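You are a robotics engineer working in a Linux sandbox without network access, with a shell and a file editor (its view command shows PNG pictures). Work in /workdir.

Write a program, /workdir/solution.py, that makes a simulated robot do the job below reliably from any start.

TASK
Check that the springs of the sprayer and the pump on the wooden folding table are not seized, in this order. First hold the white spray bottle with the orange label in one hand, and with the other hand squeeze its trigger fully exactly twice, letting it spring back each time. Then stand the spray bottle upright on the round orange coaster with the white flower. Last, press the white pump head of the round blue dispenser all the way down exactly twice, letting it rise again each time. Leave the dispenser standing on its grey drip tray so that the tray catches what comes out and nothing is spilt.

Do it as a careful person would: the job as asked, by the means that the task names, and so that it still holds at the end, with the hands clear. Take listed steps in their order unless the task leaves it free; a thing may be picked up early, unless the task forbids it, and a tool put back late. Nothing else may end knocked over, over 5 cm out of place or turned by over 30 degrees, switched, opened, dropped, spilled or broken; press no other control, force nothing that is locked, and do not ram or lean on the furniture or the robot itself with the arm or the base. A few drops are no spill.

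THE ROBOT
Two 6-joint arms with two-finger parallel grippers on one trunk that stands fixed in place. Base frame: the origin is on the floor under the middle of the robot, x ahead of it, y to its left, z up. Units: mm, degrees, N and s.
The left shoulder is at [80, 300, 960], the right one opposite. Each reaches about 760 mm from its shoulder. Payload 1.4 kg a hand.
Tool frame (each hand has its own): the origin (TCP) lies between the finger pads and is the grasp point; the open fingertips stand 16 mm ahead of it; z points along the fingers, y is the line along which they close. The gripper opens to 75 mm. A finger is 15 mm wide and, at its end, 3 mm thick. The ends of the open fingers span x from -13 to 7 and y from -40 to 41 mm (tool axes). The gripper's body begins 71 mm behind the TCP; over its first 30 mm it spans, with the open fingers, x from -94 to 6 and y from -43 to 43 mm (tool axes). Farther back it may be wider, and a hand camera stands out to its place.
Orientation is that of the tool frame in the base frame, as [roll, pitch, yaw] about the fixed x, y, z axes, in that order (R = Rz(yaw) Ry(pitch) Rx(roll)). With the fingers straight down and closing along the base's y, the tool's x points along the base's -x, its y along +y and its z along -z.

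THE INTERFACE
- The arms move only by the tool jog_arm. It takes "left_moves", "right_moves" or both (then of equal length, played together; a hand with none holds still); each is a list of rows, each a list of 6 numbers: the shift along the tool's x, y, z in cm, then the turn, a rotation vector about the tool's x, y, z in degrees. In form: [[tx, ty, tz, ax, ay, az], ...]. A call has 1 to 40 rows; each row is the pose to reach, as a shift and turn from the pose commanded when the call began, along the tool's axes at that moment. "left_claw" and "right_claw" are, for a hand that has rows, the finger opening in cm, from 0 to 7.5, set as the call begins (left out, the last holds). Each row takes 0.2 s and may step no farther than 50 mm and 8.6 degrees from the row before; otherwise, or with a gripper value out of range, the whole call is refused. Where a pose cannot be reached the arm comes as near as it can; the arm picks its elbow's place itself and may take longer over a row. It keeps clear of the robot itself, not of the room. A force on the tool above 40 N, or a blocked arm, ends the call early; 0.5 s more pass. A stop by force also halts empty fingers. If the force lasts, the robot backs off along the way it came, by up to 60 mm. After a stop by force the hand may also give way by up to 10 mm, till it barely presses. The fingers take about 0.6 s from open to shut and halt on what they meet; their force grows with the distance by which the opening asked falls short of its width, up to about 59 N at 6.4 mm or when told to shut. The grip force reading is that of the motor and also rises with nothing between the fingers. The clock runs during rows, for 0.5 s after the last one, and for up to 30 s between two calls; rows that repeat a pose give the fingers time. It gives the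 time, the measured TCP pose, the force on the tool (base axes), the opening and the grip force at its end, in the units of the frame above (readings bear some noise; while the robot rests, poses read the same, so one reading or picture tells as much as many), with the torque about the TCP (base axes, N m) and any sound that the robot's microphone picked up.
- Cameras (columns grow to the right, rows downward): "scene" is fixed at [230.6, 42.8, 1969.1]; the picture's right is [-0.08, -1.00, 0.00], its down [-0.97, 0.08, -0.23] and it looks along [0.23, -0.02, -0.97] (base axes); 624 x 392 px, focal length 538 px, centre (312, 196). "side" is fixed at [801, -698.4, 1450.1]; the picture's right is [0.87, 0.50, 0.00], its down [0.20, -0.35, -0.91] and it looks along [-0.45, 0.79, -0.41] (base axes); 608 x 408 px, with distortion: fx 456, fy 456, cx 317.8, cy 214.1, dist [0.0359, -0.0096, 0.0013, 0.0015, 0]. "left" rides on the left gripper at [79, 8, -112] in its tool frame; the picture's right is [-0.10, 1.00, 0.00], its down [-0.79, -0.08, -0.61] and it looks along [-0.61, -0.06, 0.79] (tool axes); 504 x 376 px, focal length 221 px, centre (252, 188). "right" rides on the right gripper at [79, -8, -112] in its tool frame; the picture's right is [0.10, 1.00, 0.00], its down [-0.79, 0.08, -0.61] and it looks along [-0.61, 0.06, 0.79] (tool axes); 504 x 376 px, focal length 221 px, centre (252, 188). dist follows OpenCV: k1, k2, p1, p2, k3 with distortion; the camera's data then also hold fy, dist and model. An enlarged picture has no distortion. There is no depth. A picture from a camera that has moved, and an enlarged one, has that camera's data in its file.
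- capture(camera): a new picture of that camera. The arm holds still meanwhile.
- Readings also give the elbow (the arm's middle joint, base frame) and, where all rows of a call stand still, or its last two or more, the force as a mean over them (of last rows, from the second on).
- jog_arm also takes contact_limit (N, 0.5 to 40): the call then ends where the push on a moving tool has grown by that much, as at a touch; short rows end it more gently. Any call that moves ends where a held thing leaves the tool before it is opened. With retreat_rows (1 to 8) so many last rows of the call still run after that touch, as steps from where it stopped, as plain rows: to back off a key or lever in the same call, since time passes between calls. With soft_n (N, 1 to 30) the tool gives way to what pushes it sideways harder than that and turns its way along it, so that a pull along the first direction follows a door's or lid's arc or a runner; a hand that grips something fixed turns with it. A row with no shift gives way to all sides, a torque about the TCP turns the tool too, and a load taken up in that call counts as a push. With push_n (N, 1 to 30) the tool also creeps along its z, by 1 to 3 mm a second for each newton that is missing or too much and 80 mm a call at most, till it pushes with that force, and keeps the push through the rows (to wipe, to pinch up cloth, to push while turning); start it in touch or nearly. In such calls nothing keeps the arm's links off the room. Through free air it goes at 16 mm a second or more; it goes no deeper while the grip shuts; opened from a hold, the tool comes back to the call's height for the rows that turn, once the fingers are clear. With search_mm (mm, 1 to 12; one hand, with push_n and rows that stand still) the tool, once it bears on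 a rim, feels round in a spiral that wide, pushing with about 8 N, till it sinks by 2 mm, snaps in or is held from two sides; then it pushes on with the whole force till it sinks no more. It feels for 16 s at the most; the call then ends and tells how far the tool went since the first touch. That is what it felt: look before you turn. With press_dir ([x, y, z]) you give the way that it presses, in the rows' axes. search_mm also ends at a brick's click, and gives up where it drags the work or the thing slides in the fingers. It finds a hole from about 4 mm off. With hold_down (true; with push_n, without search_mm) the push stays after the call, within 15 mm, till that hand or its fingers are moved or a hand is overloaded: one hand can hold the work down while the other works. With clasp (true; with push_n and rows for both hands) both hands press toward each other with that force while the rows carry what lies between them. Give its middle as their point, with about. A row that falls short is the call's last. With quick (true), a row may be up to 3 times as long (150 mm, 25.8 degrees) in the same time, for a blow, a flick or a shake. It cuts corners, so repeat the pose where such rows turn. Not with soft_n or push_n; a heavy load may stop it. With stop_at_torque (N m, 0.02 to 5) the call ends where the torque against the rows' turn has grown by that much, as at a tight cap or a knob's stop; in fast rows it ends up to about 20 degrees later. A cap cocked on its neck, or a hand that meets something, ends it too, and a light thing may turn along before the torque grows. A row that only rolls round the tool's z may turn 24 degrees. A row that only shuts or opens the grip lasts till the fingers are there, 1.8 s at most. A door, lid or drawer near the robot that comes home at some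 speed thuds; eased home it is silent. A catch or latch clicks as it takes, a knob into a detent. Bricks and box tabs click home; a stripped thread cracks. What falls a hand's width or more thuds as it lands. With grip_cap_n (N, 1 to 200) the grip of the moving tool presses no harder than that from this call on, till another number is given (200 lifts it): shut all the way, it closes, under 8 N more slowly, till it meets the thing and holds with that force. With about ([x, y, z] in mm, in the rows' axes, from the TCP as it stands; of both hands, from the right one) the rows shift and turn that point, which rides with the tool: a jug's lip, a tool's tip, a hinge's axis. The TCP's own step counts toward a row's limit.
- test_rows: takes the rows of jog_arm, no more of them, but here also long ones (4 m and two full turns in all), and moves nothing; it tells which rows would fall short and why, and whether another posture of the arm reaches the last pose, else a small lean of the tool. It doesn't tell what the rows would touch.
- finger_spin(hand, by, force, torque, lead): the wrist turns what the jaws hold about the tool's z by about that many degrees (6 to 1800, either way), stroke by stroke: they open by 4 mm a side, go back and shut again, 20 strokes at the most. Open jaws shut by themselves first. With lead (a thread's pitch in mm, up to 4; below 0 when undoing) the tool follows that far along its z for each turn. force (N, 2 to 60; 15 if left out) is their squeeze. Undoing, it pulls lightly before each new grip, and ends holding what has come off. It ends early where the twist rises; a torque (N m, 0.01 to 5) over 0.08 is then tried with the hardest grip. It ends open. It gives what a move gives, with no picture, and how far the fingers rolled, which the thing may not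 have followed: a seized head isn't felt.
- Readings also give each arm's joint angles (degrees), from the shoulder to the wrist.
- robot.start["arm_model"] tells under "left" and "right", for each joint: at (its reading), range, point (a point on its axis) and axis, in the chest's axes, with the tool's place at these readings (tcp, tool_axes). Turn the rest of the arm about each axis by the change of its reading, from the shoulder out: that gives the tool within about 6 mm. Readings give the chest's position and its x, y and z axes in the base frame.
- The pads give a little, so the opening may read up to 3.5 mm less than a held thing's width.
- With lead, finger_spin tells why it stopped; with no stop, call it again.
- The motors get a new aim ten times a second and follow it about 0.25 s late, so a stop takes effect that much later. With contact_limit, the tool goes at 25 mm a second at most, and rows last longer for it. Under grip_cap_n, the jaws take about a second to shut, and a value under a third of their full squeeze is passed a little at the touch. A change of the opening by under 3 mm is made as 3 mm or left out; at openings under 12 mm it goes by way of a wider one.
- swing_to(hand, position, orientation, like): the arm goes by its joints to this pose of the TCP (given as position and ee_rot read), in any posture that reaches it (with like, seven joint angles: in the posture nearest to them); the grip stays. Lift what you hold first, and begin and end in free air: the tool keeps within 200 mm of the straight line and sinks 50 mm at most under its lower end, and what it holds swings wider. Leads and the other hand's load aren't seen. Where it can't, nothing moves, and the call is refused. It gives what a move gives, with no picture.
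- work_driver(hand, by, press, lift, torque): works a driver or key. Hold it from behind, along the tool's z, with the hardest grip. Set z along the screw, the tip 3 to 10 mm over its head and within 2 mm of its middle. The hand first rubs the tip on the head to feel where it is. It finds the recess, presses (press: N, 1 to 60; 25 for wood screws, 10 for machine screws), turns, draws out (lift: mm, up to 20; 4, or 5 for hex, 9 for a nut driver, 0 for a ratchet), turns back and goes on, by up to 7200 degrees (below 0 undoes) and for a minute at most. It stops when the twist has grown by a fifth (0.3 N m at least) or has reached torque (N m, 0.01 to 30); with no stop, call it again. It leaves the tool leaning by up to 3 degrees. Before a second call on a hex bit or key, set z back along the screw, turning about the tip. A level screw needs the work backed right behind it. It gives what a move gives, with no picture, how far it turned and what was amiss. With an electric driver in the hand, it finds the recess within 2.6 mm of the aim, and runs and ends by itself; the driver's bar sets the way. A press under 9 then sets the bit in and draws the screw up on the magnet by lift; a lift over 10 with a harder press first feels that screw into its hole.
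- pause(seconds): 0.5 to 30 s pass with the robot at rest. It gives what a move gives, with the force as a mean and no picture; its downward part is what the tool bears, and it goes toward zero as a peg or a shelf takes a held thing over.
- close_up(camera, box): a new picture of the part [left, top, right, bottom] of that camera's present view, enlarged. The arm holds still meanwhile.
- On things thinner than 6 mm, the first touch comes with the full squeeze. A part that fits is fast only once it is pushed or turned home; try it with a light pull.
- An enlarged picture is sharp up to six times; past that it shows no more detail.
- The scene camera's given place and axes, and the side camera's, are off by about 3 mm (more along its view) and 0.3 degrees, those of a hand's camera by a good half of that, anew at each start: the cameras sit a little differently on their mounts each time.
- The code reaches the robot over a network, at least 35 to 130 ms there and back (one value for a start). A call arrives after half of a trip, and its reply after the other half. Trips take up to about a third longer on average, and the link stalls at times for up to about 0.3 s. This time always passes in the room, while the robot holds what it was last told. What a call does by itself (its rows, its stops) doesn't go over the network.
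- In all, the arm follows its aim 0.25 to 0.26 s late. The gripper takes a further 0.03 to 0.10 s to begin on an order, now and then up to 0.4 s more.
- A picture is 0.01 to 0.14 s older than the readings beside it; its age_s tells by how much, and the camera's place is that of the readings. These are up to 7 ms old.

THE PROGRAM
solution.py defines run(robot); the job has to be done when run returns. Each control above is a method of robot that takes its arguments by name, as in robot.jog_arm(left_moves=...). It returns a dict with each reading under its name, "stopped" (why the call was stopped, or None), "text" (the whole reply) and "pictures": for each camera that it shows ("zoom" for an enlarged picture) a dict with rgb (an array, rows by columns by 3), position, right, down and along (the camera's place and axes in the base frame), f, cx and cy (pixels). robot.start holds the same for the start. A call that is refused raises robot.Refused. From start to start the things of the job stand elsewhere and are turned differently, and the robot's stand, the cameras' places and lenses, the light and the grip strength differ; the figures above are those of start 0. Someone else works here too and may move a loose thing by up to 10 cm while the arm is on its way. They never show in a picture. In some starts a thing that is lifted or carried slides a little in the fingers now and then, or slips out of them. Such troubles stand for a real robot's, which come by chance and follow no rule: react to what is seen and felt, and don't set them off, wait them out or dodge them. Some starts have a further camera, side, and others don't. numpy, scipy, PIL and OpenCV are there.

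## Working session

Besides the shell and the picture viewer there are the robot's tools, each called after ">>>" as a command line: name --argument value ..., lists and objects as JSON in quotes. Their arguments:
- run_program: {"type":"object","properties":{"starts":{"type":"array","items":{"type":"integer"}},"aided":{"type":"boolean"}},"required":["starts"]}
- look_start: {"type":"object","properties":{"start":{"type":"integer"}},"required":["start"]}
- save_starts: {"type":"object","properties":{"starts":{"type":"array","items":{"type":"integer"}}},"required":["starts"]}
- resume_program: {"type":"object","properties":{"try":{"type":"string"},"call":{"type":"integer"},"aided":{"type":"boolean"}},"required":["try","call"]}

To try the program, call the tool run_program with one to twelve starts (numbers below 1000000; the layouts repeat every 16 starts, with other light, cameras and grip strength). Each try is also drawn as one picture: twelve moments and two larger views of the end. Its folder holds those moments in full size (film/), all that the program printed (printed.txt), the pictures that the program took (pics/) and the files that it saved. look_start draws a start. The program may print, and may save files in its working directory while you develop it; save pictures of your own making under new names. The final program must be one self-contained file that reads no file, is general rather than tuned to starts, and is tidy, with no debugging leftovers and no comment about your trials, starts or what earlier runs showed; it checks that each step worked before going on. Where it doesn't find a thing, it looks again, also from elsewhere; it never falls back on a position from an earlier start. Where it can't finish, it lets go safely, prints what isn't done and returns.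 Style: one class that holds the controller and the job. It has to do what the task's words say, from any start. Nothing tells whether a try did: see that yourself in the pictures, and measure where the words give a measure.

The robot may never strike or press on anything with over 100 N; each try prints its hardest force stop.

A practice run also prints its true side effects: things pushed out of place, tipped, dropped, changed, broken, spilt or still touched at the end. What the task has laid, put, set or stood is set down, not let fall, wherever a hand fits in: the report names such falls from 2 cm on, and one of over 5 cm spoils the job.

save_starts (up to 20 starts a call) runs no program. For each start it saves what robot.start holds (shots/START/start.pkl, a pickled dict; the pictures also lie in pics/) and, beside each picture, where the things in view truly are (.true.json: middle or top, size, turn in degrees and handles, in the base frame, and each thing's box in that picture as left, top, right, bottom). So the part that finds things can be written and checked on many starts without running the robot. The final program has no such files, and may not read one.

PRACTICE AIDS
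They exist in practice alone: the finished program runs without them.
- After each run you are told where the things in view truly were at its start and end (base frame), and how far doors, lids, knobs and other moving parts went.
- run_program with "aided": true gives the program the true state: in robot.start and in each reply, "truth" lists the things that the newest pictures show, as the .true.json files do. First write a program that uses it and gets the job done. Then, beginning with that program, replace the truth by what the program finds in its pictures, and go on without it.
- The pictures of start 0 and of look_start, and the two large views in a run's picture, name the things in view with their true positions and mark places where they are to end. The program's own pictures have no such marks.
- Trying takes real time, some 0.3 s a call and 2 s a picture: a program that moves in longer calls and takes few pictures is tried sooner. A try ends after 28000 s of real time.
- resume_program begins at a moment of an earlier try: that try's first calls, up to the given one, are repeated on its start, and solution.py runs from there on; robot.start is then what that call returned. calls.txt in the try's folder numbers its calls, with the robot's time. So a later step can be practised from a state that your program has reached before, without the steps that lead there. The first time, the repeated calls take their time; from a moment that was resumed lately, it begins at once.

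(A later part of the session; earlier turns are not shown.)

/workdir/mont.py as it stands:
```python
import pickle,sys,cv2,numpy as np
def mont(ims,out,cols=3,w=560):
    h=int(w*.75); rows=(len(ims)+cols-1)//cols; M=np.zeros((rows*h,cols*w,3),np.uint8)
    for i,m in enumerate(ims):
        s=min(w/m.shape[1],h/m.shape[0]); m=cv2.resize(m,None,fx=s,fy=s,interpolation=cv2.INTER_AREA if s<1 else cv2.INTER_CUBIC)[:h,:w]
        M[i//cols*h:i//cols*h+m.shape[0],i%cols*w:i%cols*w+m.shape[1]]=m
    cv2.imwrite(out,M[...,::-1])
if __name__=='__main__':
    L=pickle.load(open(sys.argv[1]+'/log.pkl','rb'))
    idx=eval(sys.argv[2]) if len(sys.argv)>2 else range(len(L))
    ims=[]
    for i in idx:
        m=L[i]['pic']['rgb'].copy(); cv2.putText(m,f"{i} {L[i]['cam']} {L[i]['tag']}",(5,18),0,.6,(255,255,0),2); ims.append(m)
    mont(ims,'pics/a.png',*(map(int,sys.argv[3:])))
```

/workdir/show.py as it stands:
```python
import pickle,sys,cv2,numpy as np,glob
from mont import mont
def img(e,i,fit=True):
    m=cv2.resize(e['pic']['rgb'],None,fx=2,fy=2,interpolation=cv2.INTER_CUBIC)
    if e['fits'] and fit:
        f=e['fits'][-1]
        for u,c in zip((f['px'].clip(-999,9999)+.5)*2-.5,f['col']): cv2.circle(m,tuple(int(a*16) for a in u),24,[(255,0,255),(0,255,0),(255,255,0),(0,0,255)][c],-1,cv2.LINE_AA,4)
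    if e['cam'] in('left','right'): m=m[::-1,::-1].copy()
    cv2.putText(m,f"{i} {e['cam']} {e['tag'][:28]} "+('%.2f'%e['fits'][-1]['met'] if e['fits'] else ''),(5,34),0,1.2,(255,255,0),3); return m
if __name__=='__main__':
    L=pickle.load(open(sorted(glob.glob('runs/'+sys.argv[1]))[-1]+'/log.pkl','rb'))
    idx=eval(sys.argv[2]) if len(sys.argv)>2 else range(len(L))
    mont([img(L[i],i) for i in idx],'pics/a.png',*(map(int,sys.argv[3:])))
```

View /workdir/pics/a.png

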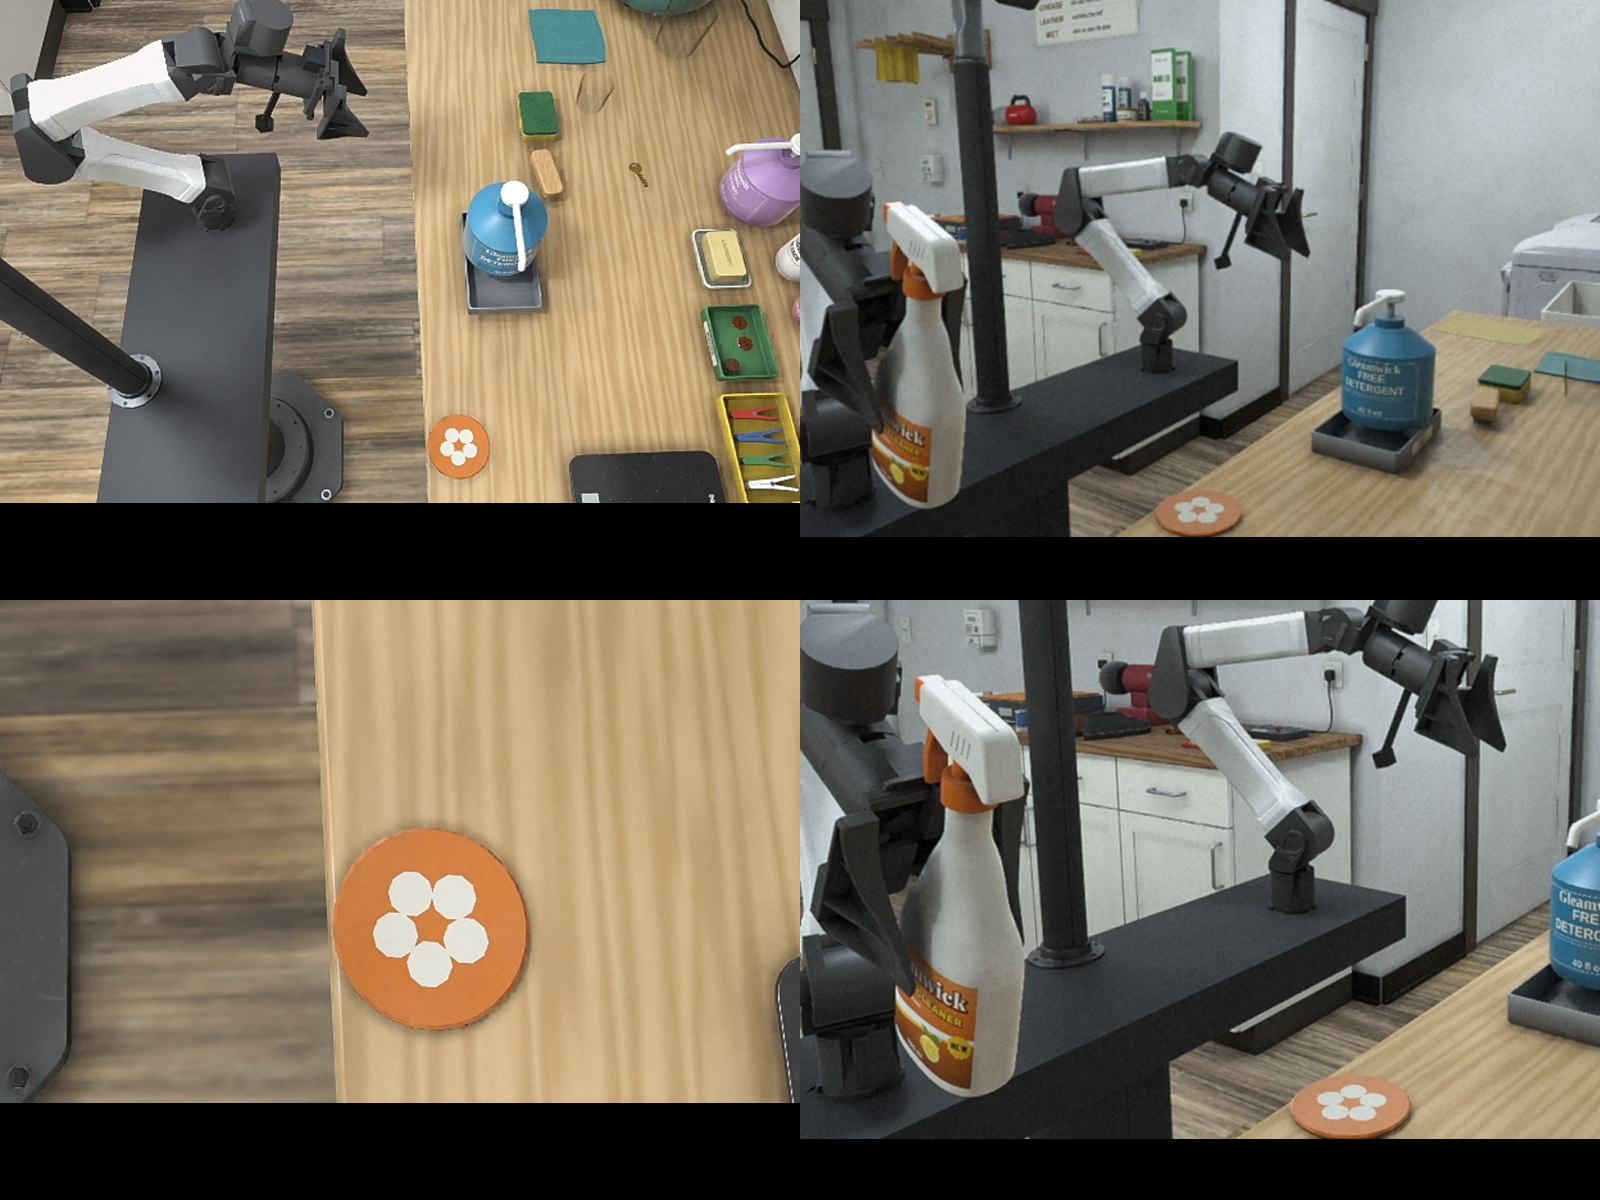

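```bash
cd /workdir && cat runs/030_start7014/dev.txt | cut -c1-170 | grep -v 'creep<\|measure met' | sed -n 1,125p
```

```text
        TRUE stain spray [610.0, -32.0, 1015.0, 7.0, 0]
        TRUE orange felt co [554.0, -250.0, 882.0, 105.0, 0]
        TRUE detergent disp [563.0, 150.0, 980.0, 0.0, 0]
        TRUE odds and ends  [563.0, 125.0, 895.0, 90.0, 0]
  1   1.2 L  [384.8, 301.3, 996.4] h-127 t89.5 b-0.2 F [-5, 0, -4] w 75.1 0.1  
  2   3.8 L  [337.3, 339.3, 1119.7] h-0 t20.0 b0.1 F [1, -2, 3] w 75.1 0.1  
  3   5.0 R  [387.7, -298.5, 995.3] h-51 t89.4 b0.1 F [-4, 0, -4] w 75.1 0.0  
  4   7.5 R  [337.7, -339.9, 1120.8] h-0 t19.8 b0.3 F [2, 2, 3] w 75.1 0.1  
=== CLEAR
 11  11.1 R fingers<grasp [337.6, -340.0, 1120.8] h-0 t19.8 b0.3 F [2, 0, 3] w 75.1 0.0  
 12  13.5 R travel<grasp [446.9, -49.2, 1005.7] h7 t22.4 b-0.4 F [-1, -1, 2] w 75.1 0.1  
      fit#7 sight met 0.35 d [8.4, 11.4, -4.9] [2.9, -0.4, -1.1] |x| 1.9
      fit#7 sight met 0.69 d [7.3, 11.5, 22.6] [3.2, -2.2, 0.3] |x| 1.3
      fit#7 sight met 0.69 d [0.4, 0.9, -0.3] [0.0, -0.0, 0.1] |x| 0.3
      fit#7 sight met 0.68 d [0.4, 0.9, -0.3] [0.0, -0.0, 0.1] |x| 0.3
 15  16.5 R grasp<work_bottle [514.5, -43.5, 945.0] h7 t23.4 b-0.2 F [-4, -2, 0] w 75.1 0.0  
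      fit#8 sight met 0.73 d [0.1, -1.7, 0.1] [0.0, -0.1, -0.2] |x| 0.4
      fit#8 sight met 0.73 d [0.1, -1.7, 0.1] [0.0, -0.1, -0.2] |x| 0.4
 26  29.1 R fingers<grasp [605.1, -28.1, 939.0] h7 t23.1 b0.2 F [-6, -2, 0] w 56.4 46.9  
        TRUE stain spray [613.0, -31.0, 1015.0, 5.0, 0]
 27  30.9 R lift<grasp [605.9, -29.0, 957.4] h7 t23.3 b6.8 F [2, 2, -12] w 56.4 47.5  
        TRUE stain spray [613.0, -31.0, 1026.0, 6.0, 1]
 28  31.6 R lift<grasp [603.9, -26.7, 959.6] h8 t23.6 b7.1 F [0, 0, -11] w 56.4 47.5  
        TRUE stain spray [613.0, -31.0, 1029.0, 6.0, 1]
      fit#9 look_in_hand met 0.61 d [-2.1, 2.2, -5.6] [-0.2, 4.0, -2.4] |x| 3.6
      fit#9 look_in_hand met 0.61 d [-2.3, 2.3, 13.9] [-0.2, 4.6, -2.3] |x| 4.5
      fit#9 look_in_hand met 0.52 d [7.1, 3.2, 5.9] [1.0, -6.9, -2.2] |x| 3.8
      fit#9 look_in_hand met 0.50 d [0.9, 3.5, 23.8] [1.1, -2.6, -1.8] |x| 5.6
 30  34.8 R bring<present_bottle [570.0, -40.6, 965.3] h32 t22.0 b7.4 F [6, 3, -7] w 56.4 47.5  
        TRUE stain spray [576.0, -46.0, 1035.0, 29.0, 1]
 31  36.9 R bring<present_bottle [543.5, -52.5, 971.1] h54 t18.5 b6.6 F [7, 3, -9] w 56.4 46.7  
        TRUE stain spray [547.0, -62.0, 1041.0, 52.0, 4]
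      fit#10 look_in_hand met 0.65 d [-1.1, -2.0, 3.0] [1.7, -1.6, -0.4] |x| 1.4
      fit#10 look_in_hand met 0.57 d [-1.5, -2.0, 19.8] [-1.3, 0.8, -0.2] |x| 4.0
      fit#10 look_in_hand met 0.56 d [1.4, 0.9, 6.8] [2.8, -2.5, -0.3] |x| 1.9
      fit#10 look_in_hand met 0.49 d [-1.0, -2.7, 24.4] [0.3, -0.7, -0.3] |x| 5.0
      fit#11 look_in_hand met 0.66 d [0.1, 0.2, 0.4] [0.5, -0.2, -0.1] |x| 0.2
      fit#11 look_in_hand met 0.64 d [-0.0, -0.2, 19.6] [-0.4, 0.1, -0.0] |x| 3.9
      fit#11 look_in_hand met 0.47 d [2.7, 3.2, 14.8] [1.8, -1.6, 0.2] |x| 3.0
      fit#11 look_in_hand met 0.54 d [2.6, 2.1, 23.1] [0.8, -0.9, 0.0] |x| 4.7
 34  40.3 L fingers<work_trigger [337.3, 339.3, 1119.7] h-0 t20.0 b0.1 F [0, -1, 2] w 75.1 0.2  
 35  43.0 L travel<work_trigger [405.2, -20.1, 1120.0] h-21 t4.5 b0.1 F [-4, 7, -3] w 75.1 0.0  
      fit#12 sight met 0.98 d [10.2, 0.2, -11.0] [0.5, 0.7, 1.0] |x| 1.3
      fit#12 sight met 0.97 d [10.1, 0.2, -11.3] [0.4, 0.7, 1.0] |x| 1.3
      fit#12 sight met 0.94 d [0.2, -0.4, 0.1] [-0.1, -0.0, 0.0] |x| 0.2
      fit#12 sight met 0.94 d [0.2, -0.4, 0.1] [-0.1, 0.0, 0.0] |x| 0.2
 37  45.4 L work_trigger<work_bottle [453.5, -38.7, 1108.0] h-21 t4.3 b-0.0 F [-5, 5, -2] w 75.1 0.2  
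      fit#13 sight met 0.97 d [1.7, -0.5, 3.0] [-0.0, -0.3, 0.2] |x| 0.8
      fit#13 sight met 0.97 d [1.7, -0.5, 3.0] [-0.0, -0.3, 0.2] |x| 0.8
      fit#14 look_in_hand met 0.65 d [-0.2, -0.1, 0.2] [0.1, -0.0, 0.0] |x| 0.1
      fit#14 look_in_hand met 0.62 d [-0.4, -0.6, 19.4] [-0.8, 0.4, 0.0] |x| 3.9
      fit#14 look_in_hand met 0.47 d [2.6, 2.0, 12.7] [0.7, -1.2, -0.1] |x| 2.6
      fit#14 look_in_hand met 0.51 d [3.8, 3.9, 18.1] [1.7, -1.6, 0.1] |x| 3.7
      fit#15 sight met 0.83 d [-0.6, 0.0, 0.4] [-0.1, -0.0, 0.2] |x| 0.5
      fit#15 sight met 0.84 d [-0.6, 0.1, 0.4] [-0.1, -0.0, 0.2] |x| 0.5
      fit#15 trigger_pull met 0.29 d [-23.2, -29.5, -14.6] [-7.2, 5.7, -0.1] |x| 0.9
      PULL 0.8 true -0.0
 45  52.1 L work_trigger<work_bottle [487.0, -53.5, 1105.7] h-21 t4.5 b0.0 F [3, -3, 2] w 75.1 0.2  
 46  52.8 L work_trigger<work_bottle [488.7, -50.9, 1105.5] h-21 t4.7 b0.1 F [-1, 0, -4] w 75.1 0.0  
 47  53.6 L work_trigger<work_bottle [488.1, -52.9, 1108.9] h-21 t4.6 b0.4 F [0, 0, -2] w 75.1 0.0  
      fit#16 sight met 0.79 d [0.7, -1.0, 2.7] [0.1, -0.3, -0.1] |x| 0.8
      fit#16 sight met 0.79 d [0.7, -1.0, 2.7] [0.1, -0.3, -0.1] |x| 0.8
   PUSH 0 [2.91, 1.49, -0.01]
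 53  60.5 L fingers<squeeze [528.9, -59.6, 1103.8] h-21 t5.3 b0.5 F [-4, 4, 1] w 49.6 33.1  
        TRUE stain spray trigger 20.0
 54  62.1 L fingers<squeeze [526.2, -63.6, 1104.3] h-21 t5.2 b0.5 F [-3, 3, 0] w 74.8 0.0  
        TRUE stain spray [549.0, -59.0, 1040.0, 53.0, 2]
        TRUE stain spray trigger -0.0
      fit#17 look_in_hand met 0.63 d [-0.1, -0.9, 1.1] [-0.7, 0.0, 0.5] |x| 0.7
      fit#17 look_in_hand met 0.58 d [1.0, 0.4, 8.3] [0.3, -0.7, 0.6] |x| 1.8
      fit#17 look_in_hand met 0.52 d [2.6, 2.1, 5.3] [0.4, -0.8, 0.5] |x| 1.3
      fit#17 look_in_hand met 0.53 d [1.9, 0.0, 22.6] [-0.8, -0.3, 0.5] |x| 4.6
      fit#18 sight met 0.81 d [1.4, -3.9, -1.8] [-1.7, 0.4, 0.4] |x| 3.0
      fit#18 sight met 0.82 d [1.4, -3.8, -1.8] [-1.7, 0.4, 0.4] |x| 3.0
      fit#18 trigger_pull met 0.50 d [-26.0, -33.6, -15.8] [-8.2, 6.4, -0.2] |x| 1.0
      PULL -0.4 true -0.0
 61  69.0 L work_trigger<work_bottle [487.6, -51.7, 1106.8] h-21 t4.5 b-0.1 F [2, -3, -1] w 74.8 0.0  
        TRUE stain spray [551.0, -64.0, 1040.0, 52.0, 2]
        TRUE stain spray [556.0, -72.0, 1040.0, 51.0, 1]
        TRUE stain spray [561.0, -81.0, 1039.0, 49.0, 1]
        TRUE stain spray [566.0, -89.0, 1039.0, 47.0, 1]
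      fit#19 sight met 0.87 d [4.8, -4.0, -0.1] [-0.7, 0.0, 0.2] |x| 2.0
      fit#19 sight met 0.87 d [4.9, -4.1, -0.0] [-0.7, 0.0, 0.2] |x| 2.0
   PUSH 0 [7.43, -2.2, -36.51]
        TRUE stain spray [551.0, -62.0, 1040.0, 52.0, 1]
      fit#20 look_in_hand met 0.65 d [-0.2, 0.6, 0.1] [0.4, -0.0, 0.4] |x| 0.5
      fit#20 look_in_hand met 0.60 d [-0.3, 0.1, 18.3] [-0.7, 0.6, 0.4] |x| 3.7
      fit#20 look_in_hand met 0.56 d [1.8, 2.2, 17.7] [1.4, -1.1, 0.5] |x| 3.6
      fit#20 look_in_hand met 0.53 d [2.0, 1.6, 21.4] [0.0, -0.3, 0.4] |x| 4.4
      fit#21 sight met 0.84 d [-4.9, 1.0, -1.2] [-0.2, 0.2, -0.0] |x| 1.6
      fit#21 sight met 0.84 d [-4.9, 1.1, -1.2] [-0.2, 0.2, -0.0] |x| 1.7
      fit#21 trigger_pull met 0.50 d [-24.7, -31.7, -15.2] [-7.7, 6.1, -0.1] |x| 1.0
      PULL 0.2 true -0.0
 73  82.0 L work_trigger<work_bottle [488.9, -53.3, 1105.8] h-21 t4.7 b0.2 F [5, -6, 1] w 74.8 0.1  
      fit#22 sight met 0.79 d [2.8, 1.5, 2.6] [0.0, -0.2, 0.1] |x| 0.7
      fit#22 sight met 0.78 d [2.8, 1.5, 2.6] [0.0, -0.2, 0.1] |x| 0.7
   PUSH 0 [2.94, -2.02, -2.23]
 79  88.9 L fingers<squeeze [528.2, -60.7, 1104.3] h-20 t4.9 b0.4 F [-3, 3, 0] w 49.0 29.7  
        TRUE stain spray trigger 20.0
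 80  90.5 L fingers<squeeze [524.8, -66.6, 1103.6] h-21 t5.0 b0.4 F [-2, 3, 0] w 74.8 0.0  
        TRUE stain spray [554.0, -60.0, 1040.0, 52.0, 2]
        TRUE stain spray trigger -0.0
      fit#23 look_in_hand met 0.69 d [-1.1, -2.0, -0.2] [-1.6, 1.0, 0.3] |x| 0.6
      fit#23 look_in_hand met 0.56 d [-0.6, -1.5, 7.5] [-1.3, 0.9, 0.4] |x| 1.7
      fit#23 look_in_hand met 0.53 d [-0.2, -1.4, 19.5] [-1.1, 0.4, 0.5] |x| 4.0
      fit#23 look_in_hand met 0.53 d [0.1, -1.7, 21.9] [-1.9, 1.0, 0.5] |x| 4.6
      fit#24 sight met 0.84 d [-1.0, -2.6, -2.6] [-0.9, 0.4, 0.0] |x| 1.9
      fit#24 sight met 0.84 d [-1.0, -2.5, -2.7] [-0.9, 0.4, 0.0] |x| 1.8
      fit#24 trigger_pull met 0.57 d [-26.7, -34.7, -14.9] [-8.4, 6.5, -0.2] |x| 1.1
      PULL -0.6 true -0.0
 87  98.0 L work_trigger<work_bottle [409.6, -19.2, 1121.9] h-21 t4.7 b0.2 F [5, -4, 1] w 74.8 0.1  
 88 100.7 L travel<work_trigger [337.7, 340.4, 1114.7] h0 t20.5 b0.2 F [1, -3, -2] w 74.8 0.0  
 89 101.7 R lift<stand_bottle [543.8, -56.2, 951.2] h54 t20.8 b7.0 F [-9, -3, -9] w 56.4 46.7  
        TRUE stain spray [556.0, -59.0, 1023.0, 52.0, 4]
 90 102.4 R lift<stand_bottle [545.2, -56.4, 954.3] h54 t21.1 b7.5 F [-2, -1, -11] w 56.4 46.4  
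 92 103.8 R bring<stand_bottle [546.5, -95.7, 967.8] h44 t20.6 b7.1 F [8, 2, -8] w 56.4 46.5  
        TRUE stain spray [558.0, -97.0, 1038.0, 43.0, 4]
 93 105.1 R bring<stand_bottle [544.9, -133.6, 965.8] h35 t21.0 b7.2 F [7, 2, -8] w 56.4 45.8  
        TRUE stain spray [556.0, -134.0, 1035.0, 33.0, 4]
 94 106.3 R bring<stand_bottle [546.3, -172.4, 967.8] h25 t20.6 b7.3 F [5, 2, -10] w 56.4 46.0  
        TRUE stain spray [557.0, -173.0, 1037.0, 24.0, 4]
 95 107.5 R bring<stand_bottle [548.6, -209.6, 968.4] h15 t20.2 b7.3 F [8, 2, -11] w 56.4 46.1  
        TRUE stain spray [559.0, -210.0, 1037.0, 14.0, 3]
 96 108.6 R bring<stand_bottle [548.9, -247.3, 969.4] h6 t19.4 b6.8 F [6, 1, -11] w 56.4 46.2  
        TRUE stain spray [559.0, -249.0, 1038.0, 5.0, 3]
```

```bash
cd /workdir && cat runs/030_start7014/dev.txt | cut -c1-170 | grep -v 'creep<\|measure met' | sed -n 126,175p; python show.py 030_start7014 '[7,8,9,10,25,26]' 3 650
```

```text
      fit#26 look_in_hand met 0.68 d [0.3, -0.7, -0.5] [-0.4, 2.5, -0.0] |x| 1.0
      fit#26 look_in_hand met 0.67 d [0.1, -0.7, 19.0] [-0.5, 3.1, 0.0] |x| 4.0
      fit#26 look_in_hand met 0.55 d [3.6, -0.2, 5.1] [0.1, -1.6, -0.0] |x| 1.2
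      fit#26 look_in_hand met 0.56 d [1.7, -0.5, 24.0] [-0.1, -0.2, -0.0] |x| 4.8
      fit#26 sight met 0.06 d [1.3, -0.5, 0.8] [0.2, -0.1, -0.2] |x| 0.2
      fit#26 sight met 0.00 d [0.0, 0.0, 0.0] [0.0, 0.0, 0.0] |x| 0.0
      fit#26 sight met 0.17 d [0.2, 0.2, -0.1] [0.0, 0.0, 0.0] |x| 0.1
      fit#26 sight met 0.17 d [0.1, -0.1, -0.0] [0.0, 0.0, -0.0] |x| 0.0
 98 111.0 R bring<stand_bottle [544.1, -210.8, 952.7] h15 t20.9 b7.4 F [-3, 0, -10] w 56.4 46.2  
        TRUE stain spray [556.0, -213.0, 1023.0, 14.0, 4]
 99 112.2 R bring<stand_bottle [544.3, -171.8, 958.8] h25 t19.6 b7.3 F [-5, 0, -6] w 56.4 45.9  
        TRUE stain spray [556.0, -176.0, 1029.0, 24.0, 3]
100 113.4 R bring<stand_bottle [545.3, -134.0, 964.0] h34 t19.0 b7.3 F [-4, -1, -8] w 56.4 46.3  
        TRUE stain spray [556.0, -138.0, 1035.0, 33.0, 2]
101 114.5 R bring<stand_bottle [544.6, -95.8, 963.9] h44 t18.4 b6.8 F [-6, -2, -7] w 56.4 46.6  
        TRUE stain spray [555.0, -101.0, 1035.0, 42.0, 1]
102 115.7 R bring<stand_bottle [542.5, -59.5, 961.9] h54 t18.9 b7.2 F [-4, 0, -8] w 56.4 46.5  
        TRUE stain spray [554.0, -65.0, 1034.0, 52.0, 2]
!!! Trying again: the right hand does not see what it is going to.
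=== CLEAR
103 116.9 R set_down<park [540.4, -60.8, 942.9] h53 t16.8 b6.4 F [3, 1, -4] w 56.4 45.9  
        TRUE stain spray [549.0, -66.0, 1015.0, 52.0, 0]
104 117.9 R set_down<park [540.2, -60.5, 942.0] h54 t17.4 b4.0 F [-1, 1, -4] w 56.4 46.0  
105 118.8 R set_down<park [540.1, -60.2, 940.7] h54 t17.7 b2.1 F [-6, -3, -3] w 56.4 46.2  
106 119.8 R set_down<park [540.2, -60.1, 939.9] h54 t17.8 b0.4 F [-5, -2, 1] w 56.4 46.6  
107 121.6 R fingers<set_down [544.3, -60.6, 942.9] h53 t17.3 b-0.1 F [-2, -1, 2] w 75.1 0.1  
108 123.6 R withdraw<clear_hands [485.9, -135.5, 946.9] h53 t17.1 b-0.3 F [5, 1, -1] w 75.1 0.0  
109 126.1 R travel<withdraw [336.2, -338.7, 1121.2] h-0 t19.5 b0.1 F [2, -1, 0] w 75.1 0.1  
113 128.5 R fingers<grasp [336.2, -339.1, 1121.2] h-0 t19.5 b0.0 F [1, -1, -2] w 75.1 0.0  
114 130.8 R travel<grasp [450.8, -191.1, 1005.8] h52 t22.2 b-1.0 F [-6, 1, -3] w 75.1 0.1  
      fit#31 sight met 0.77 d [-3.7, 6.0, -2.5] [-0.2, 0.7, 0.9] |x| 0.7
      fit#31 sight met 0.77 d [-3.7, 6.0, -2.5] [-0.2, 0.7, 0.9] |x| 0.7
      fit#31 sight met 0.77 d [-0.0, -0.0, 0.0] [-0.0, 0.0, 0.0] |x| 0.2
      fit#31 sight met 0.76 d [-0.0, -0.0, 0.0] [-0.0, 0.0, 0.0] |x| 0.2
117 134.2 R grasp<work_bottle [489.0, -136.5, 945.4] h52 t23.7 b-0.2 F [-5, -1, 0] w 75.1 0.0  
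      fit#32 sight met 0.72 d [-2.9, 1.2, 1.6] [0.0, -0.0, 0.4] |x| 1.0
      fit#32 sight met 0.72 d [-3.0, 1.2, 1.6] [0.0, -0.0, 0.4] |x| 1.0
128 146.5 R fingers<grasp [545.4, -64.5, 937.8] h52 t22.9 b-0.1 F [-5, -2, 0] w 56.8 46.2  
129 148.1 R lift<grasp [546.6, -63.9, 955.6] h52 t23.5 b7.2 F [0, -1, -13] w 56.8 46.3  
        TRUE stain spray [552.0, -63.0, 1028.0, 51.0, 1]
130 148.9 R lift<grasp [546.9, -65.0, 970.4] h52 t21.6 b6.3 F [9, 4, -7] w 57.1 0.1  
        TRUE stain spray [547.0, -67.0, 1019.0, 54.0, 5]
      fit#33 look_in_hand met 0.56 d [-8.6, -9.5, 1.1] [-3.7, 3.3, -0.2] |x| 2.1
      fit#33 look_in_hand met 0.77 d [-12.7, -13.8, -8.5] [-4.1, 3.7, 0.2] |x| 3.3
!!! Trying again: the bottle has slid far down in the fingers.
=== CLEAR
132 150.7 R set_down<park [545.3, -69.9, 967.9] h52 t16.9 b6.0 F [8, 2, -7] w 55.1 46.1  
        TRUE stain spray [543.0, -76.0, 1015.0, 53.0, 1]
133 151.7 R set_down<park [544.5, -70.4, 966.8] h52 t17.3 b3.8 F [8, 2, -5] w 55.1 45.8  
134 152.7 R set_down<park [543.9, -71.0, 965.8] h52 t17.3 b1.6 F [8, 3, -4] w 55.1 46.2  
```

View /workdir/pics/a.png

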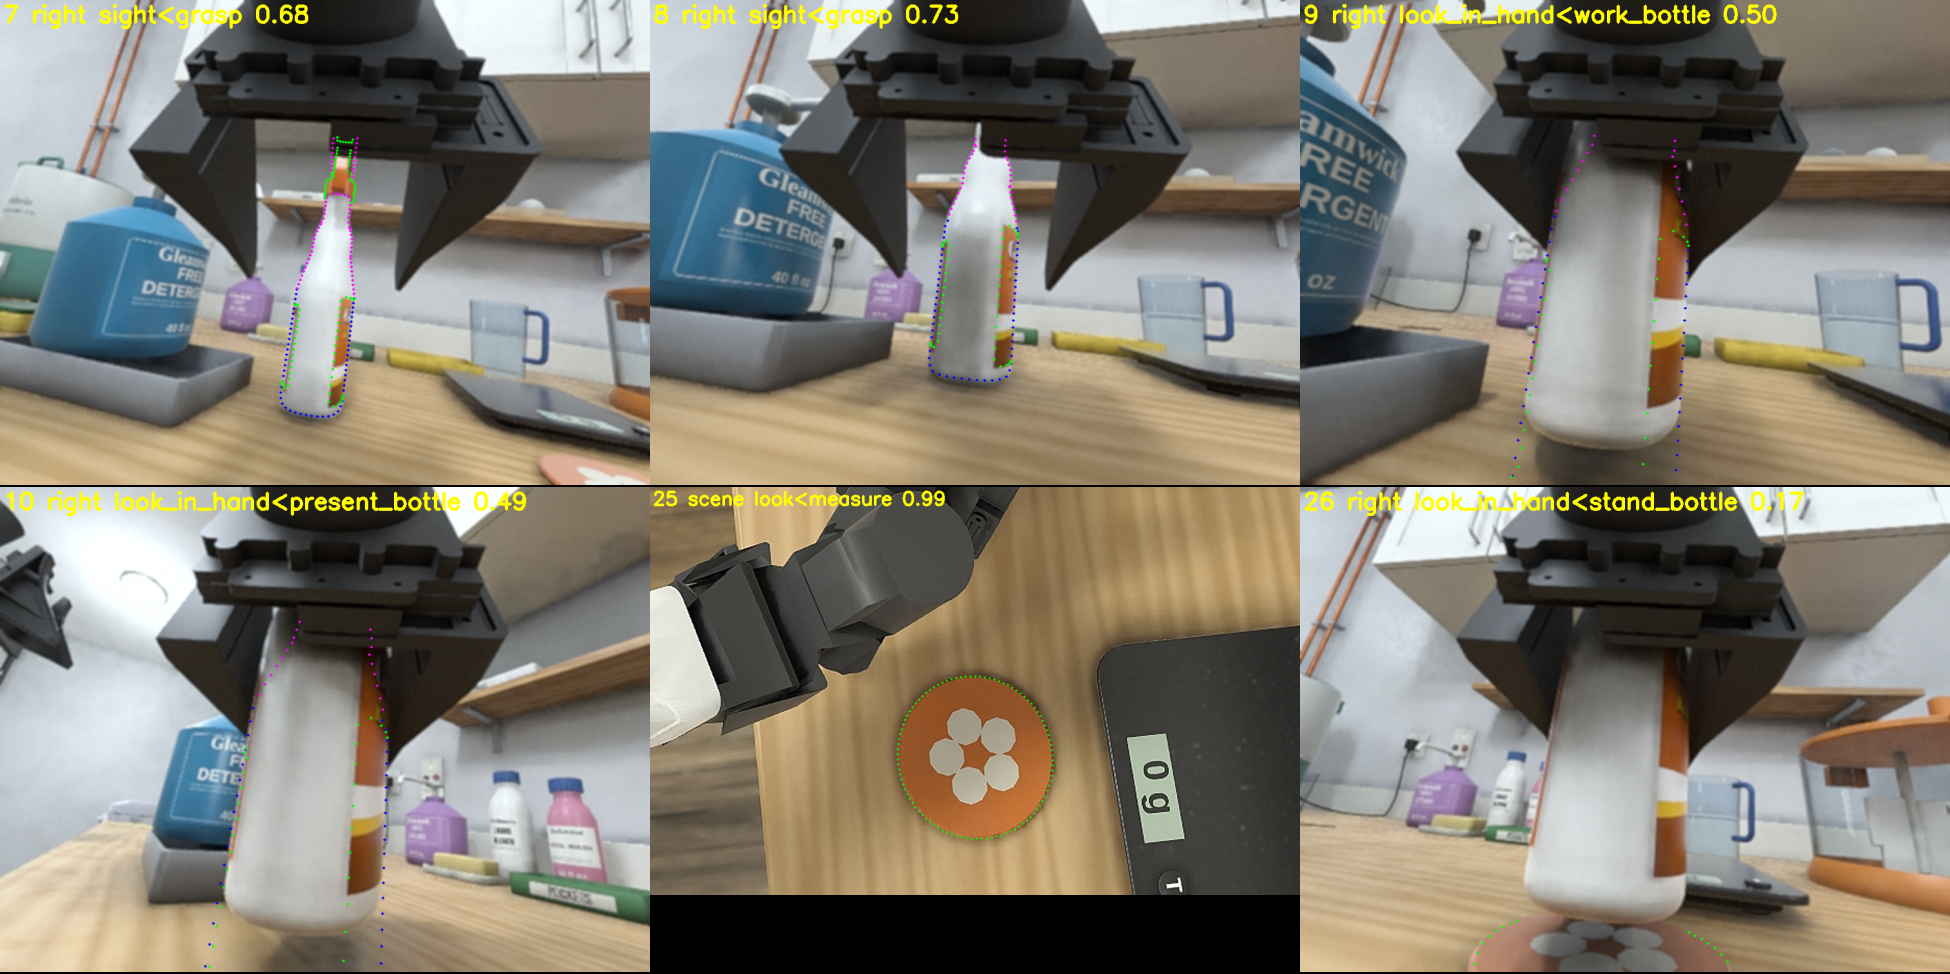

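```bash
cd /workdir && sed -n 140,420p src/a_vision.py
```

```text
    labels = [label(-1, 49.1, 8.3, 97.1), label(1, 45.3, 14.9, 84.5)]
    return model(parts + trigger, marks, labels), model(parts), model(trigger)


def dispenser_model():
    """The dispenser, its body, its head, and all with the tray: origin on the table, spout along x."""
    body = [(BLUE, lathe((30, 55.9), (37.5, 62), (129.6, 62), (160.9, 19.9))),
            (BLUE, lathe((160.9, 19.9), (169.8, 19.9)))]
    stem = [(WHITE, lathe((169.8, 6), (194.8, 6)))]
    head = [(WHITE, lathe((194.8, 20), (203, 20), (205, 18))), (WHITE, tube(4.8, (18, 198.9), (103.8, 197.7))),
            (WHITE, tube(4.8, (103.8, 197.7), (112.3, 182.9)))]
    marks = [(BLUE, (0, 0, 100)), (BLUE, (0, 0, 135)), (WHITE, (0, 0, 200)), (WHITE, (70, 0, 199))]
    tray = [(EDGE, np.array([(x, y, z) for x in (-65, 115) for y in (-60, 60) for z in (0.0, 30.0)]))]
    return model(body + stem + head, marks), model(body), model(head), model(body + stem + head + tray)


def gripper_model(width):
    """The fingers, the palm and the motor of a hand, in its tool frame."""
    corners = [(7.5, 17, 3.5), (-6, 17, 3.5), (7.5, -50, 27), (-53, -40, 20),
               (-94, -58, 30), (-94, -71, 30), (7.5, -71, 30)]
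    finger = np.array([(x, width / 2 + y, z) for x, z, thickness in corners for y in (-1, thickness)])
    palm = np.array([(x, y, z) for x in (-94, 8) for y in (-46, 46) for z in (-101.0, -68.0)])
    motor = lathe((-200, 36), (-101, 36)) - (44, 0, 0)
    return model([(EDGE, part) for part in (finger, finger * (1, -1, 1), palm, motor)])


BOTTLE, BOTTLE_BODY, TRIGGER = bottle_model()
DISPENSER, DISPENSER_BODY, PUMP_HEAD, DISPENSER_ON_TRAY = dispenser_model()
COASTER = model([(ORANGE, lathe((0, 47.5), (4.5, 47.5)))],
                [(WHITE, (0, 15, 5))] + [(ORANGE, 40 * level(a) + 5 * UP) for a in range(0, 360, 90)])
THINGS = {"bottle": BOTTLE, "coaster": COASTER, "dispenser": DISPENSER}
TRIGGER_PIVOT = np.array([-33.0, 0.0, 248.0])
PUMP_TOP, PUMP_STROKE = 205.0, 18.0


def entries(shape, eye, points):
    """For each part, how far along the rays from the eye to the points they enter it."""
    found = []
    for faces in shape["faces"]:
        slope = (points - eye) @ faces[:, :3].T
        reach = -(faces[:, :3] @ eye + faces[:, 3]) / np.where(abs(slope) < 1e-9, 1e-9, slope)
        enter, leave = np.where(slope < 0, reach, 0).max(1), np.where(slope >= 0, reach, np.inf).min(1)
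        found.append(np.where(enter < leave, enter, np.inf))
    return np.array(found)


def outline(shape, pose, picture, spacing=3.0):
    """Points of the outline that the camera sees, the way outward and the colour inside."""
    eye = placed(invert(pose), picture["position"])
    pieces = []
    for index, (colour, points) in enumerate(shape["parts"]):
        ahead = unit(points.mean(0) - eye)
        across = unit(np.cross(ahead, (0.3, 0.5, 0.8)))
        rays = points - eye
        flat = rays @ np.c_[across, np.cross(ahead, across)] / np.maximum(rays @ ahead, 1)[:, None]
        rim = points[cv2.convexHull(flat.astype("f4"), returnPoints=False)[:, 0]]
        sides = np.roll(rim, -1, 0) - rim
        ways = unit(np.cross(sides, rim - eye))
        ways *= np.sign(((rim - points.mean(0)) * ways).sum(1))[:, None]
        length = np.r_[0, np.cumsum(np.linalg.norm(np.cross(sides, unit(rim - eye)), axis=1))]
        step = spacing * (1 if colour == ORANGE else 1.5)
        at = np.arange(step / 2, length[-1], step)
        i = np.searchsorted(length, at) - 1
        part = (at - length[i]) / (length[i + 1] - length[i])
        pieces.append((rim[i] + sides[i] * part[:, None], ways[i], np.full(len(i), index)))
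    points, ways, owner = map(np.concatenate, zip(*pieces))
    colours = np.array([colour for colour, _ in shape["parts"]])
    tints = np.where(colours == EDGE, WHITE, colours)
    inside, outside = entries(shape, eye, points - ways), entries(shape, eye, points + 1.5 * ways)
    contrast = (tints[outside.argmin(0)] != tints[owner]) & (outside.min(0) > 0.99)
    shown = (inside.argmin(0) == owner) & (np.isinf(outside.min(0)) | contrast)
    pieces = [(points[shown], ways[shown], colours[owner][shown])]
    for points, ways in shape["labels"]:
        rays = unit(points - eye)
        ways = ways - rays * (ways * rays).sum(1)[:, None]
        depth = (1 - entries(shape, eye, points).min(0)) * np.linalg.norm(points - eye, axis=1)
        shown = (depth < 2) & (np.linalg.norm(ways, axis=1) > 0.3)
        pieces.append((points[shown], unit(ways[shown]), np.full(shown.sum(), ORANGE)))
    points, ways, colours = map(np.concatenate, zip(*pieces))
    shown = np.ones(len(points), bool)
    for other, where in picture["covers"]:
        inward = invert(where)
        rays = placed(inward, picture["position"]), placed(chain(inward, pose), points + 1.5 * ways)
        shown &= entries(other, *rays).min(0) > 1
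    return points[shown], ways[shown], colours[shown]


# ---------------------------------------------------------------- pictures

def project(picture, points):
    """Pixel places and depths of points."""
    rays = points - picture["position"]
    depth = np.maximum(rays @ picture["along"], 1.0)
    flat = np.stack([rays @ picture["right"], rays @ picture["down"]], -1) / depth[..., None]
    return picture["f"] * flat + (picture["cx"] - 0.5, picture["cy"] - 0.5), depth


def developed(picture):
    """The picture without distortion, with maps: white, orange, blue, none, log red, green, blue."""
    rgb = np.ascontiguousarray(picture["rgb"])
    if picture.get("dist") is not None:
        lens, ideal = (np.array([[picture["f"], 0, picture["cx"] - 0.5], [0, fy, picture["cy"] - 0.5],
                                 [0, 0, 1]]) for fy in (picture["fy"], picture["f"]))
        rgb = cv2.undistort(rgb, lens, np.array(picture["dist"], float), None, ideal)
    r, g, b = np.moveaxis(cv2.GaussianBlur(rgb.astype("f4"), (0, 0), 0.6) + 4, 2, 0)
    rg, gb = np.log(r / g), np.log(g / b)
    maps = [ramp(np.maximum(abs(rg + gb), 2 * abs(rg)), 0.42, 0.18) * ramp(g, 55, 105),
            ramp(rg, 0.24, 0.46) * ramp(gb, 0, 0.15) * ramp(r, 25, 40),
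            ramp(-rg, 0.12, 0.4) * ramp(-gb, -0.05, 0.05) * ramp(b, 25, 40),
            0 * r, np.log(r + 25), np.log(g + 25), np.log(b + 25)]
    camera = {key: np.array(picture[key], float)
              for key in ("position", "right", "down", "along", "f", "cx", "cy")}
    return dict(camera, covers=[], rgb=rgb, maps=np.stack(maps, -1).astype("f4"))


def lookup(image, pixels):
    column, row = np.moveaxis(np.rint(pixels).astype(int), -1, 0)
    return image[row.clip(0, image.shape[0] - 1), column.clip(0, image.shape[1] - 1)]


def in_view(picture, pixels, border=3):
    size = np.array(picture["rgb"].shape[1::-1])
    return ((pixels > border) & (pixels < size - 1 - border)).all(-1)


def likeness(picture, maps, rim, places, turns, reach):
    """For many poses, how well the colours change across the outline as they should."""
    points, ways, colours = rim
    inner, outer = (lookup(maps, project(picture, placed((places[:, None], turns), points + side * ways))[0])
                    for side in (-reach, reach))
    change = inner - outer
    tint = change[:, np.arange(len(colours)), colours] * np.where(colours == WHITE, 0.5, 1)
    edge = ramp(np.linalg.norm(change[..., 4:], axis=-1), 0.03, 0.4) * np.isin(colours, (WHITE, EDGE))
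    return (tint + 0.5 * edge).mean(1)


def search(picture, shape, places, turns):
    """The likeliest poses of a thing among these places and turns, best first."""
    maps = cv2.GaussianBlur(picture["maps"], (0, 0), 1.0)
    tinted = cv2.dilate(maps[..., :3], np.ones((7, 7)))
    colours, marks = zip(*shape["marks"])
    found = []
    for rotation in turns:
        pixels = project(picture, placed((places[:, None], rotation), marks))[0]
        fitting = lookup(tinted, pixels)[:, np.arange(len(marks)), colours] > 0.5
        likely = places[(fitting & in_view(picture, pixels, 0)).all(1)]
        cells = (likely[:, :2] // 150) @ (1, 100)
        for cell in np.unique(cells):
            some = likely[cells == cell]
            rim = outline(shape, (some.mean(0), rotation), picture, 5)
            scores = likeness(picture, maps, rim, some, rotation, 4) if len(rim[0]) else np.zeros(1)
            found.append((scores.max(), (some[scores.argmax()], rotation)))
    return [pose for score, pose in sorted(found, key=lambda f: -f[0]) if score > 0.12]


def edges(picture, rim, pose, span):
    """Seeks an edge across the outline at each of its points."""
    points, ways, colours = rim
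    each = np.arange(len(points))
    pixels, depth = project(picture, placed(pose, points))
    normals = project(picture, placed(pose, points + ways))[0] - pixels
    size = np.maximum(1, 0.6 * np.linalg.norm(normals, axis=1))
    normals = unit(normals)
    steps = np.arange(-span - 3, span + 3.1, 0.5)
    lines = (pixels[:, None] + (size[:, None] * steps)[..., None] * normals[:, None]).astype("f4")
    rgb, tints = (cv2.remap(np.ascontiguousarray(image, "f4"), lines, None, cv2.INTER_LINEAR,
                            borderMode=cv2.BORDER_REPLICATE)
                  for image in (picture["rgb"], picture["maps"][..., :4]))

    def fall(values, *offsets):
        end = values.shape[1] - 6
        return sum(values[:, 6 - k:end - k] - values[:, 6 + k:end + k] for k in offsets) / len(offsets)

    contrast = np.linalg.norm(fall(rgb, 1, 2), axis=2) / (rgb.mean((1, 2))[:, None] + 30)
    fitting = fall(tints[each, :, colours], 3, 5).clip(0, 1) + np.choose(colours, (0.4, 0.05, 0.05, 0.8))[:, None]
    steps = steps[6:-6]
    best = (np.sqrt(contrast) * fitting * np.exp(-0.5 * (steps / span) ** 2)).argmax(1)
    peak = np.maximum(contrast - 0.7 * contrast[each, best][:, None], 0) * (abs(steps - steps[best][:, None]) <= 1.5)
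    seen = in_view(picture, pixels) & (depth > 20) & (rgb[:, :6].max((1, 2)) > 55)
    trust = seen * ramp(contrast[each, best], 0.03, 0.12) * np.minimum(fitting[each, best], 1)
    return pixels, normals, size, peak @ steps / (peak.sum(1) + 1e-9) * size, trust, seen


def freedom(turns, shifts, pose=None, frame=None):
    """Ways in which a pose may be off, about and along a frame's axes: columns of one sigma each."""
    ways = np.diag(np.r_[turns, shifts].astype(float))
    if frame is not None:
        ways = np.vstack([frame[1] @ ways[:3], frame[1] @ ways[3:]])
        ways[3:] += np.radians(np.cross(ways[:3].T, pose[0] - frame[0])).T
    return ways[:, ways.any(0)]


def fit(picture, shape, guess, ways, wide=False):
    """Fits a model: gives its pose, the share of its outline that is met, and the ways gone."""
    def pose(x):
        twist = x @ ways.T
        return guess[0] + twist[..., 3:], turn(twist[..., :3]) @ guess[1]

    count = ways.shape[1]
    x, scatter, chance = np.zeros(count), 1.5 * np.eye(count), np.random.default_rng(0)
    for _ in range(10 if wide else 0):
        rim = outline(shape, pose(x), picture, 5)
        if len(rim[0]) < 8:
            return guess, 0.0, 0 * x
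        tried = chance.multivariate_normal(x, scatter, 1000)
        places, turns = pose(tried)
        pixels, depth = project(picture, placed((places[:100, None], turns[:100]), rim[0][::8]))
        blur = np.clip(np.median(pixels.std(0)) / 4, 1, 6)
        reach = np.clip(blur * np.median(depth) / picture["f"], 1.5, 7)
        scores = likeness(picture, cv2.GaussianBlur(picture["maps"], (0, 0), blur), rim, places, turns, reach)
        best = tried[np.argsort((tried ** 2).sum(1) / 2 - 60 * scores / max(scores.max(), 0.02))[:50]]
        x, scatter = best.mean(0), np.cov(best.T) + 0.15 * scatter
    for span in (6, 4, 3, 2, 2):
        rim = outline(shape, pose(x), picture)
        if len(rim[0]) < 8:
            return guess, 0.0, 0 * x
        pixels, normals, size, off, trust, seen = edges(picture, rim, pose(x), span)
        slopes = np.stack([((project(picture, placed(pose(x + 0.01 * way), rim[0]))[0] - pixels) * normals).sum(1)
                           for way in np.eye(count)], 1) / 0.01
        step = np.zeros(count)
        for _ in range(5):
            rest = (off - slopes @ step) / size
            weights = trust / (1 + (3 * rest / span) ** 2) / size ** 2
            step = np.linalg.solve(slopes.T @ (weights[:, None] * slopes) + np.eye(count),
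                                   slopes.T @ (weights * off) - x)
        x = x + step
    met = (trust > 0.2) & (abs(rest) < 1.3)
    return pose(x), met.sum() / max(seen.sum(), 0.4 * len(seen)), x
```

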